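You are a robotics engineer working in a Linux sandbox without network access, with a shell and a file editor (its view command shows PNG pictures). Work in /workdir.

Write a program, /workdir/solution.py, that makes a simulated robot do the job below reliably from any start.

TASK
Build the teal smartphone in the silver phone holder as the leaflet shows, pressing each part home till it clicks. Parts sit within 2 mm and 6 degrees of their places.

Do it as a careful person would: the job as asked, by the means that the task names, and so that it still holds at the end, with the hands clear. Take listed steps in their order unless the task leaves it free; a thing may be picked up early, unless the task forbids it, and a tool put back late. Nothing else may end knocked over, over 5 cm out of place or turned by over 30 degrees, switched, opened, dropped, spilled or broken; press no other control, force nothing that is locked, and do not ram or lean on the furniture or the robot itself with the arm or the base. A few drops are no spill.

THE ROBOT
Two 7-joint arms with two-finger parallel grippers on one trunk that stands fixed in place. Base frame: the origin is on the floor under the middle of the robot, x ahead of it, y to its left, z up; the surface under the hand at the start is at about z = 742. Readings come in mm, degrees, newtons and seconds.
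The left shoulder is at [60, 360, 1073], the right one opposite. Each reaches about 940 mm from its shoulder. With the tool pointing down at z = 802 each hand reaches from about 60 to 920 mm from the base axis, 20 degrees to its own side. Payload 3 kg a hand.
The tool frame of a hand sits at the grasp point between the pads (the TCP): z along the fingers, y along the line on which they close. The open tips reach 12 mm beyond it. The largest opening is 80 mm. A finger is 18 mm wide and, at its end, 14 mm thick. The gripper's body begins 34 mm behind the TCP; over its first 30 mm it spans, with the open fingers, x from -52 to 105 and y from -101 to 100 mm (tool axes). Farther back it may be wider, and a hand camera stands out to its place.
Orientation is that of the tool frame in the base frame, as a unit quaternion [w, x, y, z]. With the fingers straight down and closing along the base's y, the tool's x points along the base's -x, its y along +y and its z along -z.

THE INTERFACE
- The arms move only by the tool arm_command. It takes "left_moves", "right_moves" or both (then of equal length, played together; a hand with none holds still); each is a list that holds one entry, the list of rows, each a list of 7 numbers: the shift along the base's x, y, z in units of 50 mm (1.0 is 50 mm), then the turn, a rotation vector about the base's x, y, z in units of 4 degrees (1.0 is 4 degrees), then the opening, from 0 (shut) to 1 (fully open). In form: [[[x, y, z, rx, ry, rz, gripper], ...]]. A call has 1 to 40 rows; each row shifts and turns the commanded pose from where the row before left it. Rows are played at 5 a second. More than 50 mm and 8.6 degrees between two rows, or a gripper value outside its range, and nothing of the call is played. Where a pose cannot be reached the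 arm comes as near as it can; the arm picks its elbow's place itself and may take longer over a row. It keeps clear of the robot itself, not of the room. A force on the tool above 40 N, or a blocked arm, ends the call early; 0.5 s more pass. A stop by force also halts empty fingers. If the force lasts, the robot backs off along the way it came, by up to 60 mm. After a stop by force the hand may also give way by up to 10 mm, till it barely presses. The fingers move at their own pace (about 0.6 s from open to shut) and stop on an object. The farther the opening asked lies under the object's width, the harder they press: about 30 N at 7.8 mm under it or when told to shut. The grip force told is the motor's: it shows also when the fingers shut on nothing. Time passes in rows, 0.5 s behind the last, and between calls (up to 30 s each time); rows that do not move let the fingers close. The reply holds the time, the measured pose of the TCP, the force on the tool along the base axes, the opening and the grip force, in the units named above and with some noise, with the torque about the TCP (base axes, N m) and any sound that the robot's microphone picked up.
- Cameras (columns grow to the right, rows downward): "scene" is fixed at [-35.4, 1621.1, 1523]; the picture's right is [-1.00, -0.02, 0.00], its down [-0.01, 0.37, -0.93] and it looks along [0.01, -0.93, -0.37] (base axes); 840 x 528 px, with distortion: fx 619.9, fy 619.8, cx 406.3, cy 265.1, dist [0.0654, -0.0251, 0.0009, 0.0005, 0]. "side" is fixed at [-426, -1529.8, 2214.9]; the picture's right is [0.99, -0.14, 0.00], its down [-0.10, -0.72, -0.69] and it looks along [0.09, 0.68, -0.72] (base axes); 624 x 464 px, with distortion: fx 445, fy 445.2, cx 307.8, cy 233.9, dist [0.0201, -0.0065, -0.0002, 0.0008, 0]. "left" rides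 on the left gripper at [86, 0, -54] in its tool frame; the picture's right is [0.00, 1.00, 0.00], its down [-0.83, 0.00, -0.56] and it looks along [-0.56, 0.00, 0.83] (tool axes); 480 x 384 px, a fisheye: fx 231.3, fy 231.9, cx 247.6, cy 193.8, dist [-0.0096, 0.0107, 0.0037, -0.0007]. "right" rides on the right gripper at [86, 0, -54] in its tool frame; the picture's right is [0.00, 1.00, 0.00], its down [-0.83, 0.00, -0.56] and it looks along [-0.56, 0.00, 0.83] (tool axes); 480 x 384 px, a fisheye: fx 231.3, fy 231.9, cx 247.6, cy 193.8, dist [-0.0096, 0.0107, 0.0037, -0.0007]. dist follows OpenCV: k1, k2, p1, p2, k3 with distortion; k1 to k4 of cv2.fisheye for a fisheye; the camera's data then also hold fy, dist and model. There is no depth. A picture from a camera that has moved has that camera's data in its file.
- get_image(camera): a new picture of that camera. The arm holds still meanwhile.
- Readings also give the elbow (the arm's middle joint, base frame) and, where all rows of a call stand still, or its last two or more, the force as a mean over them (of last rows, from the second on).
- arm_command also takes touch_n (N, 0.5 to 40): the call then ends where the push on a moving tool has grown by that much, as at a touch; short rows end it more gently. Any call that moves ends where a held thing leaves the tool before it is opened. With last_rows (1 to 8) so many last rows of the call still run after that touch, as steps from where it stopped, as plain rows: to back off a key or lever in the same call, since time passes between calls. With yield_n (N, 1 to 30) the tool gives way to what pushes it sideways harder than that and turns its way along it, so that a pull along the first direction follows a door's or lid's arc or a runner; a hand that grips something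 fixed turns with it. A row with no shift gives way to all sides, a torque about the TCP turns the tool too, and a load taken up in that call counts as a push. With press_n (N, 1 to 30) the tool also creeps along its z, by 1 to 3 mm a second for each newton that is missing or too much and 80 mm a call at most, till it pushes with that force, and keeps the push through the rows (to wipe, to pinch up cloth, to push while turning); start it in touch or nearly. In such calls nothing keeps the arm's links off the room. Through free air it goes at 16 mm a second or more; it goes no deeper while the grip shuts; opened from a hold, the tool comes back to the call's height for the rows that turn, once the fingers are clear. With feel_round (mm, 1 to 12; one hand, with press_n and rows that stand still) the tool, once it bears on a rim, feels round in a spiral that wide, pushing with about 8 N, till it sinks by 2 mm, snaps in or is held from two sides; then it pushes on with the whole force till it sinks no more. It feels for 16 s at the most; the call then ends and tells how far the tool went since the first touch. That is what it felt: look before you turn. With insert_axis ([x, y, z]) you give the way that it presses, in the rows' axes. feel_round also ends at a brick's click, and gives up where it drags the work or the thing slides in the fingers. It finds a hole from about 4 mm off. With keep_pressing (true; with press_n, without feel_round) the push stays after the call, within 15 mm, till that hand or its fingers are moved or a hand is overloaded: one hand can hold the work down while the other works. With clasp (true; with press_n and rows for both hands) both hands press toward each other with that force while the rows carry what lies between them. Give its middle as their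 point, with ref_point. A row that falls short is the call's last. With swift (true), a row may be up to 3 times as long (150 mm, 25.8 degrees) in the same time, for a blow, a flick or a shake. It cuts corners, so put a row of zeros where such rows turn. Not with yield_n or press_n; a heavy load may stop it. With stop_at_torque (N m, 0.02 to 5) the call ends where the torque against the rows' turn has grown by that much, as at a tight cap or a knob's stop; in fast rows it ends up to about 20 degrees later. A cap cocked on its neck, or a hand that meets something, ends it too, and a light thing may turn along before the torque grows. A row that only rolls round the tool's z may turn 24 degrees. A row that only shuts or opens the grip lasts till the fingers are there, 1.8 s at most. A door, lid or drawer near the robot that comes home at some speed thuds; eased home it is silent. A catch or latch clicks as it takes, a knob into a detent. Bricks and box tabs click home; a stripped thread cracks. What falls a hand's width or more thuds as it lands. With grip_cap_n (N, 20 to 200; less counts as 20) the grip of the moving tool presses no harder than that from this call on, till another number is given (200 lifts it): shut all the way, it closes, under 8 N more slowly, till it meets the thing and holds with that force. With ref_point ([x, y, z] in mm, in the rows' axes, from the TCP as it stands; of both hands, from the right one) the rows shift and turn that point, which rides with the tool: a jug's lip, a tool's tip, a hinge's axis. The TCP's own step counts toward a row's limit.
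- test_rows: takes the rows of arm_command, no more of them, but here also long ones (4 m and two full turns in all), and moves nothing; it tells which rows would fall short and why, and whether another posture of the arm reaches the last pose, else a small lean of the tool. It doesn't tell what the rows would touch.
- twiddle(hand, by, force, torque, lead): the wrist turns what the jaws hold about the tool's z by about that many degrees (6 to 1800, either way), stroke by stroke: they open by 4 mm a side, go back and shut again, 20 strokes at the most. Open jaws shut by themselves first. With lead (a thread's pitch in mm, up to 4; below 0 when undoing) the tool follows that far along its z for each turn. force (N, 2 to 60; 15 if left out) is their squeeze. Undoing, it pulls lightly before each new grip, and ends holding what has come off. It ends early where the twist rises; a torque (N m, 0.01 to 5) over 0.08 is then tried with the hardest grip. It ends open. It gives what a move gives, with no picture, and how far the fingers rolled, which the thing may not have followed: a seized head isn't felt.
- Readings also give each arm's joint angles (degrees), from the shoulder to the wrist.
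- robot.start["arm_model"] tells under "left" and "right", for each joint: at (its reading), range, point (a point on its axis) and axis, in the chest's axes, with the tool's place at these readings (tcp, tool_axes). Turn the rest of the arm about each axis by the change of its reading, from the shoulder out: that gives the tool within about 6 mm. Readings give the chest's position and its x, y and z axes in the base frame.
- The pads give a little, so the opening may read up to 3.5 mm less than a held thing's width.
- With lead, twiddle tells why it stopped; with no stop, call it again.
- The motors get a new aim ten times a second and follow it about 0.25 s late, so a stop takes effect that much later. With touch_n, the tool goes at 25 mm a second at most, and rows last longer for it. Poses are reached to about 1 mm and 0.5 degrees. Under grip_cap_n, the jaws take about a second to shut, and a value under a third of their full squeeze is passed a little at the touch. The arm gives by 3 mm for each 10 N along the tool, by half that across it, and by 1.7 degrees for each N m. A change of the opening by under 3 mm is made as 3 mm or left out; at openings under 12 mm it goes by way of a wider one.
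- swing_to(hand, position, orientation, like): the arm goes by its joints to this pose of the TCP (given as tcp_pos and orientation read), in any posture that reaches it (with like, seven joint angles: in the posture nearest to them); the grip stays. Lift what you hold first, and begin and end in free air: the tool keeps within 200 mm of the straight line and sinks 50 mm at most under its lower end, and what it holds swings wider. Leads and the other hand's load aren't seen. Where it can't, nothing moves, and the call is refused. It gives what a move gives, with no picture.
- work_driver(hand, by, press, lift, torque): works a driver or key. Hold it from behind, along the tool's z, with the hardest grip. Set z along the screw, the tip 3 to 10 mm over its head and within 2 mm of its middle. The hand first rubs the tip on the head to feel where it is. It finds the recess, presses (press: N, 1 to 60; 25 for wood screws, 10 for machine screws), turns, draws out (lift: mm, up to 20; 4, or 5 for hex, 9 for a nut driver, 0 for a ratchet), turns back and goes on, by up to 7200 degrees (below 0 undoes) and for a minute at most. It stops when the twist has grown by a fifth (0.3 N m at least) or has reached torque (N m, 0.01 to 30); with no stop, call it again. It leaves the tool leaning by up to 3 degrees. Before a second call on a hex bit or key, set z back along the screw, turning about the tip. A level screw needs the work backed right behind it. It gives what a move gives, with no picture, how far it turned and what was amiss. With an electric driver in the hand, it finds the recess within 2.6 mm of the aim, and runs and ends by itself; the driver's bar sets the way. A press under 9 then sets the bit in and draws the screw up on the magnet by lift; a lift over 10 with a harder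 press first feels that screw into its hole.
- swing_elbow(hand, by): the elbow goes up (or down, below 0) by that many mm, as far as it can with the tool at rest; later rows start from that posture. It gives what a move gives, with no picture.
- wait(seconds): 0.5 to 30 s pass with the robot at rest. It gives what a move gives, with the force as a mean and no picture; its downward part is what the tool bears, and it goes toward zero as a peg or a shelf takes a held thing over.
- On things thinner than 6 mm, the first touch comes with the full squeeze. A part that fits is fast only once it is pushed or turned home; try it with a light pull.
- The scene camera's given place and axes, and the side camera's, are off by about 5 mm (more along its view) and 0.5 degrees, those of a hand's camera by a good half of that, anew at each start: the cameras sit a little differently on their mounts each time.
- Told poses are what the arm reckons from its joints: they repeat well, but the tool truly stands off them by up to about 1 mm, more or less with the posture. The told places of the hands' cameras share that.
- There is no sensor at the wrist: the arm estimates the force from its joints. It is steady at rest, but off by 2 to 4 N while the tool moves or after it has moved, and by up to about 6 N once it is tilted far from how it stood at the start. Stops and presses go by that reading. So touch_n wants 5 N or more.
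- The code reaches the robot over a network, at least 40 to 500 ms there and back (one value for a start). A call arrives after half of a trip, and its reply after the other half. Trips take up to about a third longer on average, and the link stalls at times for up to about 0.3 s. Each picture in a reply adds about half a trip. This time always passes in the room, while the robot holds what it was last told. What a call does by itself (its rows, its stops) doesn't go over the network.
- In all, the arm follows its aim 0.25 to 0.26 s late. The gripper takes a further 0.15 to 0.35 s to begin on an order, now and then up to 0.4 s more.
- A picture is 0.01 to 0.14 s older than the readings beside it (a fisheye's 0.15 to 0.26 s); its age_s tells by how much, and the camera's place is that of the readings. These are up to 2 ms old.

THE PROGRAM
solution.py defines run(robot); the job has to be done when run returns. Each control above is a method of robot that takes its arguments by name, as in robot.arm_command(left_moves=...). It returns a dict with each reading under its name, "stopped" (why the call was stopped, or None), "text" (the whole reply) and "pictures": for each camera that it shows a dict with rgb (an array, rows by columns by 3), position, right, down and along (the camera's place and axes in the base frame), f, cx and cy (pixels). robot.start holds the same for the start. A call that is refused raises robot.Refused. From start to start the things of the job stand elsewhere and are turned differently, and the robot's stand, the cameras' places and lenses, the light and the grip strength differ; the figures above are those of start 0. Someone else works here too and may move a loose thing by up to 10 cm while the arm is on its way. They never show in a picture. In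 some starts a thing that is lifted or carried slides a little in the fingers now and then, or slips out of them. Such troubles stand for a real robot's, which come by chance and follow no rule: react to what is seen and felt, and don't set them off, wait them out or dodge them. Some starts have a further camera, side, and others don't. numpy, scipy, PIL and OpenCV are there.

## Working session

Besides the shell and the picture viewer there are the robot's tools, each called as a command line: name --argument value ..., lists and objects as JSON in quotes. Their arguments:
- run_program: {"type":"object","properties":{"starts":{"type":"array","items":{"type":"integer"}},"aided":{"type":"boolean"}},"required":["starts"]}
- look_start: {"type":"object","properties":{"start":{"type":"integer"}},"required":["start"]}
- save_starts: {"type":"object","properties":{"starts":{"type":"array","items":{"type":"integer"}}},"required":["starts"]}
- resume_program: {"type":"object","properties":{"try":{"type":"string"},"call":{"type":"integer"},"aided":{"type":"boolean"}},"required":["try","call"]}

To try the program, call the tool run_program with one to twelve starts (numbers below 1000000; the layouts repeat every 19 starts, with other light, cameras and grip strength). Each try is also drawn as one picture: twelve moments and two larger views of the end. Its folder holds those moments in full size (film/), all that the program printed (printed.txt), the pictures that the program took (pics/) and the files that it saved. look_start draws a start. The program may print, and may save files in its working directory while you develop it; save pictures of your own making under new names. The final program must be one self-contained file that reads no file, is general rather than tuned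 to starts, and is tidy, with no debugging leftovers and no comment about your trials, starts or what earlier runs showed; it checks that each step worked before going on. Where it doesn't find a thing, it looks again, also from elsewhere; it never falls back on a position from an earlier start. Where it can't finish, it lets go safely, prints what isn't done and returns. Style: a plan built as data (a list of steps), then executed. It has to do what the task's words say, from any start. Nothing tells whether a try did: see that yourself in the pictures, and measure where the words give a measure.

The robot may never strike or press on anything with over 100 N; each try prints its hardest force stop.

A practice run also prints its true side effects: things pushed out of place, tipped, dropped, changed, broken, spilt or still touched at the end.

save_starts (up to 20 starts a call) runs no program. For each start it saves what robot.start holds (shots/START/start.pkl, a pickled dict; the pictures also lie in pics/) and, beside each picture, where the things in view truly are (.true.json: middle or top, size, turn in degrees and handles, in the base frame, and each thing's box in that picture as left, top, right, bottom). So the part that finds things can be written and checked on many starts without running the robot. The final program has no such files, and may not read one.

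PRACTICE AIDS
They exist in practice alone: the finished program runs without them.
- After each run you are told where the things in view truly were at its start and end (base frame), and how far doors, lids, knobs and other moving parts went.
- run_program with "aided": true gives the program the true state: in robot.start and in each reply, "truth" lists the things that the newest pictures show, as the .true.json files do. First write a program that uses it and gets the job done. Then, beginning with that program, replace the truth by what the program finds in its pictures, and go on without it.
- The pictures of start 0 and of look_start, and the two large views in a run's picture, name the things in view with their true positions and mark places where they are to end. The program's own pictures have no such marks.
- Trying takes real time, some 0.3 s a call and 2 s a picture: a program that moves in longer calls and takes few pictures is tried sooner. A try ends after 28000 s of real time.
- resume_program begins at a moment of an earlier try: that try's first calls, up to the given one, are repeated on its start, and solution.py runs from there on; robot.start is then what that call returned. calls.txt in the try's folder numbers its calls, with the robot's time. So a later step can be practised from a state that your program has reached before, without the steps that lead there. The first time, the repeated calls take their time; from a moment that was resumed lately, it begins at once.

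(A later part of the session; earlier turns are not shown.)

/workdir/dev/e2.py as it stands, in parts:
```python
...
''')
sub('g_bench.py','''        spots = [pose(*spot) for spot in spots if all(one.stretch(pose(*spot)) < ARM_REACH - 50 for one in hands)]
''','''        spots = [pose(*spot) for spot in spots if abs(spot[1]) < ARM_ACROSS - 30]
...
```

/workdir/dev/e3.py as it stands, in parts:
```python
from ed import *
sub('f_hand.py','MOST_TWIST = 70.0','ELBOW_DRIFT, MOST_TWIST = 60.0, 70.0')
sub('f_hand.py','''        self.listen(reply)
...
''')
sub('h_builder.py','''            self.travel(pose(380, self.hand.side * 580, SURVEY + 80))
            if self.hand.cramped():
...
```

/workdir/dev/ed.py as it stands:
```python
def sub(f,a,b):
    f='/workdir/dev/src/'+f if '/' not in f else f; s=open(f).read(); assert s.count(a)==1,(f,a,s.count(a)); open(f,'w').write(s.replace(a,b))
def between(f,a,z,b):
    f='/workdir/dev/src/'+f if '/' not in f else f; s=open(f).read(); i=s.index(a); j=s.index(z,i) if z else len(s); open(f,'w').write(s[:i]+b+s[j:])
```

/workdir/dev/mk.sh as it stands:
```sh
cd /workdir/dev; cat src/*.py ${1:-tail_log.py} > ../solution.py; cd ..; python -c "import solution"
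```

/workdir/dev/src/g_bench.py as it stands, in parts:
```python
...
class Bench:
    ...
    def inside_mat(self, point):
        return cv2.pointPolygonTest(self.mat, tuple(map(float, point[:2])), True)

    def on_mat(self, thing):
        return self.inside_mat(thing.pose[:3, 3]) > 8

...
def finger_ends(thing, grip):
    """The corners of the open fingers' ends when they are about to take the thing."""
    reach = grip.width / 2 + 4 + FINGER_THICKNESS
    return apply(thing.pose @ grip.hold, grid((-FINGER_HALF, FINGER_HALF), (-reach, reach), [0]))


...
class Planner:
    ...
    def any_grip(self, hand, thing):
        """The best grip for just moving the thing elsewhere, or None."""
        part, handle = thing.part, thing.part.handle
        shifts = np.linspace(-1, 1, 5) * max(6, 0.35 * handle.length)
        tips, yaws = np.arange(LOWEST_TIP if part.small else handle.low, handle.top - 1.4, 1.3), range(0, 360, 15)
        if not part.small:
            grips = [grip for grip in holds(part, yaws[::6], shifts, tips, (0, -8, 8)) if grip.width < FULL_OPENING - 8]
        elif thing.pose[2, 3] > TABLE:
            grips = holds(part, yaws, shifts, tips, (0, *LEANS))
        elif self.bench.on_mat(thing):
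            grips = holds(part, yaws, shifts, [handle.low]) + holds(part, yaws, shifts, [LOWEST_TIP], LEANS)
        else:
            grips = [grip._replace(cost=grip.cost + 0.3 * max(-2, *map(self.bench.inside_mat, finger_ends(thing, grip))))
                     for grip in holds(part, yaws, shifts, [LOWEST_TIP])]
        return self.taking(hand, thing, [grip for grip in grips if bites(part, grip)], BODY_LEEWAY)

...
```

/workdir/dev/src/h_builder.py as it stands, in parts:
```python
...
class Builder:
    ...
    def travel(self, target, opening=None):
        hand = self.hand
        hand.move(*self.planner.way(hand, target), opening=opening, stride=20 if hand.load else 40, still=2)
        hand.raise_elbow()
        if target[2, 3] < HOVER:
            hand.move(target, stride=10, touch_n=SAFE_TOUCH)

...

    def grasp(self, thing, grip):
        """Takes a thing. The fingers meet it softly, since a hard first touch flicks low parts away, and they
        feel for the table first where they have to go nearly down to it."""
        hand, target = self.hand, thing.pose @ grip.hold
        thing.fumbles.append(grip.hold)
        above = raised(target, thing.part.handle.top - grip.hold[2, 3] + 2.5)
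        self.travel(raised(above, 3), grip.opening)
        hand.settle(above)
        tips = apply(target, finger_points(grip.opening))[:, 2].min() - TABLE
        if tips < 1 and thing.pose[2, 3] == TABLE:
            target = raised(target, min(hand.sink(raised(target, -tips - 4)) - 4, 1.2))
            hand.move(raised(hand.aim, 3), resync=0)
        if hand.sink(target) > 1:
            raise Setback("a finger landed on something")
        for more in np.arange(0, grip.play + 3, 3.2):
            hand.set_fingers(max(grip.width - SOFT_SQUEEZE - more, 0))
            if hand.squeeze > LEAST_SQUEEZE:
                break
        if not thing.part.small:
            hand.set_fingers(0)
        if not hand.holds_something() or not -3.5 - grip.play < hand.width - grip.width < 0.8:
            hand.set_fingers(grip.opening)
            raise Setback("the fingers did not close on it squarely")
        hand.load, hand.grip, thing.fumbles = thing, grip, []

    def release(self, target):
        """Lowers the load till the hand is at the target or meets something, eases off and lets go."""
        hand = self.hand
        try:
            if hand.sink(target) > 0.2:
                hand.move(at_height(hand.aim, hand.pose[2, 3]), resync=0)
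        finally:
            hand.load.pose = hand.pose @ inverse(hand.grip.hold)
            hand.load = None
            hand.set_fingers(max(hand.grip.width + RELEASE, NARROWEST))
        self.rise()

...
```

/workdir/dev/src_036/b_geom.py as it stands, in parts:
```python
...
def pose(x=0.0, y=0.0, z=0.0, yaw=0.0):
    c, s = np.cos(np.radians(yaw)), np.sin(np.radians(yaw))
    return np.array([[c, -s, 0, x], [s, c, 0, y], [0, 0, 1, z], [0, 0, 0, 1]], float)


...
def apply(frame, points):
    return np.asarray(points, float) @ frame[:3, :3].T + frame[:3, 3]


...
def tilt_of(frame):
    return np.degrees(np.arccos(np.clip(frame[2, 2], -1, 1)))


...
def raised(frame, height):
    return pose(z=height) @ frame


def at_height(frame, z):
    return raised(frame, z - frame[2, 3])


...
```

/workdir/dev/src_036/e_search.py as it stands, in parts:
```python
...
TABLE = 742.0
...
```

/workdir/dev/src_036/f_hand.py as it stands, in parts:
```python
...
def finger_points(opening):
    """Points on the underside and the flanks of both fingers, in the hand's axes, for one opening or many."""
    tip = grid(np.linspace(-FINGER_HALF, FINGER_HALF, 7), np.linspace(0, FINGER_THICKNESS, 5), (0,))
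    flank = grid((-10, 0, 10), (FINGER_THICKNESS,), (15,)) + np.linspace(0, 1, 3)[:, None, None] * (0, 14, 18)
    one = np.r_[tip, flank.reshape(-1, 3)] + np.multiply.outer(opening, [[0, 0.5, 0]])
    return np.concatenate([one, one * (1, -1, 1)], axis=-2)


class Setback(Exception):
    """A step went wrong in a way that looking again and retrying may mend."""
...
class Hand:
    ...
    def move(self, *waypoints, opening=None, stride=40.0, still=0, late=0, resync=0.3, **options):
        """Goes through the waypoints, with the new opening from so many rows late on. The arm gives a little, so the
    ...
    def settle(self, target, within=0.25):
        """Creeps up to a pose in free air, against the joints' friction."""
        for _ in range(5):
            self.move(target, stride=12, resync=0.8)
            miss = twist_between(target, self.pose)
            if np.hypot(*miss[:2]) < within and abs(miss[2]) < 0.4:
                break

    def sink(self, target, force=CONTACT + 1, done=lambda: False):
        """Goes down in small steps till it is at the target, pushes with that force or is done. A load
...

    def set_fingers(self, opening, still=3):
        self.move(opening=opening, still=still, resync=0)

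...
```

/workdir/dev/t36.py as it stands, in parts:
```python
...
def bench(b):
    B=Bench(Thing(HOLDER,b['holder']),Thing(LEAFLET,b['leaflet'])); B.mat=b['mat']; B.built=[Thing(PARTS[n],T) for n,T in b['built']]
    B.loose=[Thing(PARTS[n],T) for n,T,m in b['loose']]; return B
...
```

run_program --starts '[21,36,25]' --aided true

```text
start 21: the program ran to its end; ended at 1414 s after 1024 calls; force stops 0; side effects: none; picture: runs/039_start21/film.png
truly, at the start (base frame, mm): phone frame middle [580.0, 172.0, 745.0], turned 120.0 degrees; main board middle [737.0, 28.0, 756.0], turned -87.0 degrees; charging board middle [511.0, -102.0, 745.0], turned 4.0 degrees; processor shield middle [540.0, -463.0, 744.0], turned 56.0 degrees; earpiece middle [493.0, 2.0, 745.0], turned -83.0 degrees; main camera middle [522.0, -171.0, 745.0], turned 63.0 degrees; wide camera middle [589.0, -470.0, 745.0], turned 24.0 degrees; zoom camera middle [708.0, -314.0, 745.0], turned 48.0 degrees; loudspeaker middle [536.0, -353.0, 745.0], turned -179.0 degrees; vibration unit middle [589.0, -60.0, 744.0], turned -1.0 degrees; slim battery middle [733.0, 118.0, 756.0], turned -87.0 degrees; back cover middle [618.0, 33.0, 748.0], turned 82.0 degrees; lens cap middle [756.0, -489.0, 744.0], turned -11.0 degrees; lens cap middle [481.0, -423.0, 743.0], turned 23.0 degrees; fingerprint reader middle [587.0, -356.0, 744.0], turned -129.0 degrees; board rest middle [737.0, 28.0, 747.0], turned -87.0 degrees
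truly, at the end (base frame, mm): phone frame middle [580.0, 172.0, 745.0], turned 120.0 degrees; main board middle [737.0, 28.0, 756.0], turned -87.0 degrees; charging board middle [511.0, -102.0, 745.0], turned 4.0 degrees; processor shield middle [540.0, -463.0, 744.0], turned 56.0 degrees; earpiece middle [493.0, 2.0, 745.0], turned -83.0 degrees; main camera middle [522.0, -171.0, 745.0], turned 63.0 degrees; wide camera middle [589.0, -470.0, 745.0], turned 24.0 degrees; zoom camera middle [708.0, -314.0, 745.0], turned 48.0 degrees; loudspeaker middle [536.0, -353.0, 745.0], turned -179.0 degrees; vibration unit middle [589.0, -60.0, 744.0], turned -1.0 degrees; headphone port middle [604.0, -598.0, 745.0], turned -41.0 degrees; slim battery middle [733.0, 118.0, 756.0], turned -87.0 degrees; back cover middle [618.0, 33.0, 748.0], turned 82.0 degrees; lens cap middle [756.0, -489.0, 744.0], turned -11.0 degrees; lens cap middle [481.0, -423.0, 743.0], turned 23.0 degrees; lens cap middle [561.0, -530.0, 744.0], turned 84.0 degrees
below5 [0.7, 0.9, 1.0, 1.0, 0.9, 1.1, 1.1, 1.1, 1.1, 1.1, 1.1, 1.3] 5.2
below3 [0.8, 0.8, 0.8, 0.9, 0.9, 0.9, 1.0, 1.1, 1.2, 1.2, 1.2, 1.2] 7.3
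above4 [-0.1, 0.0, 0.1, 0.1, 0.2, 0.5, 0.3, 0.8, 0.8, 0.9, 0.9, 1.0] 4.3
above3 [-0.1, 0.0, 0.0, 0.1, 0.1, 0.7, 0.7, 0.8, 0.8, 0.8, 0.9, 0.9] 5.4
 {} t 1413.3 real 762 cpu 9

start 36: the program ran to its end; ended at 1108 s after 961 calls; force stops 0; side effects: none; picture: runs/039_start36/film.png
truly, at the start (base frame, mm): phone frame middle [568.0, 283.0, 745.0], turned 145.0 degrees; main board middle [688.0, 171.0, 756.0], turned -88.0 degrees; charging board middle [510.0, 142.0, 756.0], turned 60.0 degrees; processor shield middle [471.0, -221.0, 744.0], turned -24.0 degrees; radio shield middle [534.0, -194.0, 744.0], turned 41.0 degrees; earpiece middle [458.0, -123.0, 745.0], turned 175.0 degrees; main camera middle [501.0, -35.0, 745.0], turned -2.0 degrees; wide camera middle [536.0, -388.0, 745.0], turned 66.0 degrees; zoom camera middle [673.0, -386.0, 745.0], turned 78.0 degrees; loudspeaker middle [662.0, -190.0, 745.0], turned 165.0 degrees; slim battery middle [684.0, 261.0, 756.0], turned -88.0 degrees; back cover middle [520.0, 149.0, 748.0], turned -80.0 degrees; lens cap middle [576.0, -251.0, 744.0], turned 13.0 degrees; lens cap middle [431.0, -285.0, 743.0], turned -134.0 degrees; fingerprint reader middle [508.0, -337.0, 744.0], turned -64.0 degrees; board rest middle [688.0, 171.0, 747.0], turned -88.0 degrees
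truly, at the end (base frame, mm): phone frame middle [568.0, 283.0, 745.0], turned 145.0 degrees; main board middle [688.0, 171.0, 756.0], turned -88.0 degrees; charging board middle [510.0, 142.0, 756.0], turned 60.0 degrees; processor shield middle [471.0, -221.0, 744.0], turned -24.0 degrees; radio shield middle [534.0, -194.0, 744.0], turned 41.0 degrees; earpiece middle [458.0, -123.0, 745.0], turned 175.0 degrees; main camera middle [501.0, -35.0, 745.0], turned -2.0 degrees; wide camera middle [536.0, -388.0, 745.0], turned 66.0 degrees; zoom camera middle [673.0, -386.0, 745.0], turned 78.0 degrees; loudspeaker middle [662.0, -190.0, 745.0], turned 165.0 degrees; vibration unit middle [680.0, -157.0, 744.0], turned 17.0 degrees; headphone port middle [742.0, -211.0, 745.0], turned -71.0 degrees; slim battery middle [684.0, 261.0, 756.0], turned -88.0 degrees; back cover middle [520.0, 149.0, 748.0], turned -80.0 degrees; lens cap middle [703.0, -25.0, 744.0], turned 78.0 degrees; lens cap middle [576.0, -251.0, 744.0], turned 13.0 degrees
below5 [0.4, 0.7, 0.8, 1.0, 1.0, 1.0, 1.1, 1.1, 1.1, 1.2, 1.3, 1.3] 3.8
below3 [0.9, 0.9, 0.9, 1.0, 1.0, 1.1, 1.1, 1.2, 1.2, 1.2, 1.3, 1.3] 6.0
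above4 [-0.2, -0.1, 0.1, 0.1, 0.1, 0.2, 0.2, 0.5, 0.4, 0.6, 0.7, 1.0] 5.0
above3 [0.1, 0.2, 0.2, 0.3, 0.2, 0.3, 0.3, 0.7, 0.8, 0.9, 0.9, 1.0] 5.8
 {} t 1107.8 real 627 cpu 8

start 25: the program ran to its end; ended at 1270 s after 1031 calls; force stops 0; side effects: none; picture: runs/039_start25/film.png
truly, at the start (base frame, mm): phone frame middle [495.0, -61.0, 745.0], turned 84.0 degrees; main board middle [647.0, 80.0, 756.0], turned -82.0 degrees; charging board middle [544.0, -136.0, 753.0], turned -27.0 degrees; processor shield middle [640.0, -348.0, 744.0], turned 176.0 degrees; radio shield middle [683.0, -348.0, 744.0], turned -112.0 degrees; earpiece middle [578.0, -357.0, 745.0], turned 20.0 degrees; main camera middle [492.0, -271.0, 745.0], turned 160.0 degrees; wide camera middle [412.0, -129.0, 745.0], turned -149.0 degrees; zoom camera middle [492.0, -391.0, 745.0], turned 57.0 degrees; loudspeaker middle [488.0, -517.0, 745.0], turned 22.0 degrees; vibration unit middle [528.0, -302.0, 744.0], turned -75.0 degrees; headphone port middle [444.0, -196.0, 745.0], turned 141.0 degrees; slim battery middle [635.0, 169.0, 756.0], turned -82.0 degrees; back cover middle [473.0, 129.0, 748.0], turned 37.0 degrees; lens cap middle [442.0, -486.0, 744.0], turned -3.0 degrees; lens cap middle [520.0, -343.0, 744.0], turned -23.0 degrees
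truly, at the end (base frame, mm): phone frame middle [495.0, -61.0, 745.0], turned 84.0 degrees; main board middle [647.0, 80.0, 756.0], turned -82.0 degrees; charging board middle [544.0, -136.0, 753.0], turned -27.0 degrees; processor shield middle [640.0, -348.0, 744.0], turned 176.0 degrees; radio shield middle [683.0, -348.0, 744.0], turned -112.0 degrees; earpiece middle [578.0, -357.0, 745.0], turned 20.0 degrees; main camera middle [492.0, -271.0, 745.0], turned 160.0 degrees; wide camera middle [412.0, -129.0, 745.0], turned -149.0 degrees; zoom camera middle [492.0, -391.0, 745.0], turned 57.0 degrees; loudspeaker middle [488.0, -517.0, 745.0], turned 22.0 degrees; vibration unit middle [528.0, -302.0, 744.0], turned -75.0 degrees; headphone port middle [444.0, -196.0, 745.0], turned 141.0 degrees; slim battery middle [635.0, 169.0, 756.0], turned -82.0 degrees; back cover middle [473.0, 129.0, 748.0], turned 37.0 degrees; lens cap middle [442.0, -486.0, 744.0], turned -3.0 degrees; lens cap middle [520.0, -343.0, 744.0], turned -23.0 degrees
below5 [0.7, 0.8, 0.9, 1.0, 1.0, 1.1, 0.9, 1.1, 1.1, 1.1, 1.2, 1.3] 3.9
below3 [0.8, 0.9, 0.9, 0.9, 0.9, 1.0, 1.0, 1.3, 1.0, 1.2, 0.5, 1.4] 7.0
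above4 [0.3, 0.1, 0.1, 0.2, 0.5, 0.5, 0.8, 0.9, 0.9, 0.9, 1.0, 1.0] 4.0
above3 [-0.1, 0.2, 0.1, 0.1, 0.1, 0.3, 0.2, 0.8, 0.9, 0.9, 1.0, 1.1] 5.8
 {} t 1270.1 real 702 cpu 8
```

```bash
cd /workdir/dev; python - <<'E'
from ed import *
sub('f_hand.py','''    def set_fingers(self, opening, still=3):''','''    def ease_off(self):
        """Takes the push off what the hand has met below it."""
        self.move(at_height(self.aim, self.pose[2, 3]), resync=0)

    def lift_off(self):
        """Rises just clear of what the hand rests on."""
        clear = self.pose[2, 3] + 0.35
        for _ in range(12):
            if self.pose[2, 3] < clear:
                self.move(raised(self.aim, 0.5), resync=0)

    def set_fingers(self, opening, still=3):''')
between('h_builder.py','    def grasp(self, thing, grip):','        for more in np.arange(0, grip.play','''    def reach_down(self, thing, grip):
        """Brings the open fingers round a thing. Where they have to go nearly down to the table, they feel for it.
        Flat fingertips would jar on it as they close, so they rise just clear of it again."""
        hand, target = self.hand, thing.pose @ grip.hold
        above = raised(target, thing.part.handle.top - grip.hold[2, 3] + 2.5)
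        self.travel(raised(above, 3), grip.opening)
        hand.settle(above)
        tips = apply(target, finger_points(grip.opening))[:, 2].min() - TABLE
        if tips < 1 and thing.pose[2, 3] == TABLE:
            height = hand.sink(raised(target, -tips - 4)) - 4
            hand.ease_off()
            if tilt_of(target) < 1:
                hand.lift_off()
        else:
            height = hand.sink(target)
        if height > 1.2:
            raise Setback("a finger landed on something")

    def grasp(self, thing, grip):
        """Takes a thing. The fingers meet it softly, since a hard first touch flicks low parts away."""
        hand = self.hand
        thing.fumbles.append(grip.hold)
        self.reach_down(thing, grip)
''')
sub('h_builder.py','''                hand.move(at_height(hand.aim, hand.pose[2, 3]), resync=0)
''','''                hand.ease_off()
''')
sub('g_bench.py','return self.inside_mat(thing.pose[:3, 3]) > 8','return self.inside_mat(thing.pose[:3, 3]) > 3')
sub('g_bench.py','''            grips = [grip._replace(cost=grip.cost + 0.3 * max(-2, *map(self.bench.inside_mat, finger_ends(thing, grip))))
''','''            weight = 0.1 if self.bench.inside_mat(thing.pose[:3, 3]) > -7 else 0.3
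            grips = [grip._replace(cost=grip.cost + weight * max(-5, *map(self.bench.inside_mat, finger_ends(thing, grip))))
''')
sub('g_bench.py','''        """The best grip for just moving the thing elsewhere, or None."""''','''        """The best grip for just moving the thing elsewhere, or None. Beside the mat it lies lower than the mat's
        top, so the fingers should keep off the mat, and the more so the farther out it lies."""''')
E
grep -n "LOWEST_TIP" src/*.py | cut -c1-200
```

```text
src/g_bench.py:145:LEANS, LOWEST_TIP, LEAST_BITE, LEAN_INSET = (-8, 8, -16, 16, -24, 24), 0.4, 1.4, 2.2
src/g_bench.py:276:        tips, yaws = np.arange(LOWEST_TIP if part.small else handle.low, handle.top - 1.4, 1.3), range(0, 360, 15)
src/g_bench.py:282:            grips = holds(part, yaws, shifts, [handle.low]) + holds(part, yaws, shifts, [LOWEST_TIP], LEANS)
src/g_bench.py:286:                     for grip in holds(part, yaws, shifts, [LOWEST_TIP])]
src/g_bench.py:291:        grips = holds(thing.part, thing.part.handle.yaws, [-LEAN_INSET], [LOWEST_TIP], [ROLL_FROM])
```

```bash
cd /workdir/dev; sh mk.sh; rm -rf src_039; cp -r src src_039; python -c "
for s in (173,192,211,162,169,156,157,152,153,155,159,165): print(s,s%19,end=' | ')"
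```

```text
173 2 | 192 2 | 211 2 | 162 10 | 169 17 | 156 4 | 157 5 | 152 0 | 153 1 | 155 3 | 159 7 | 165 13 | 
```

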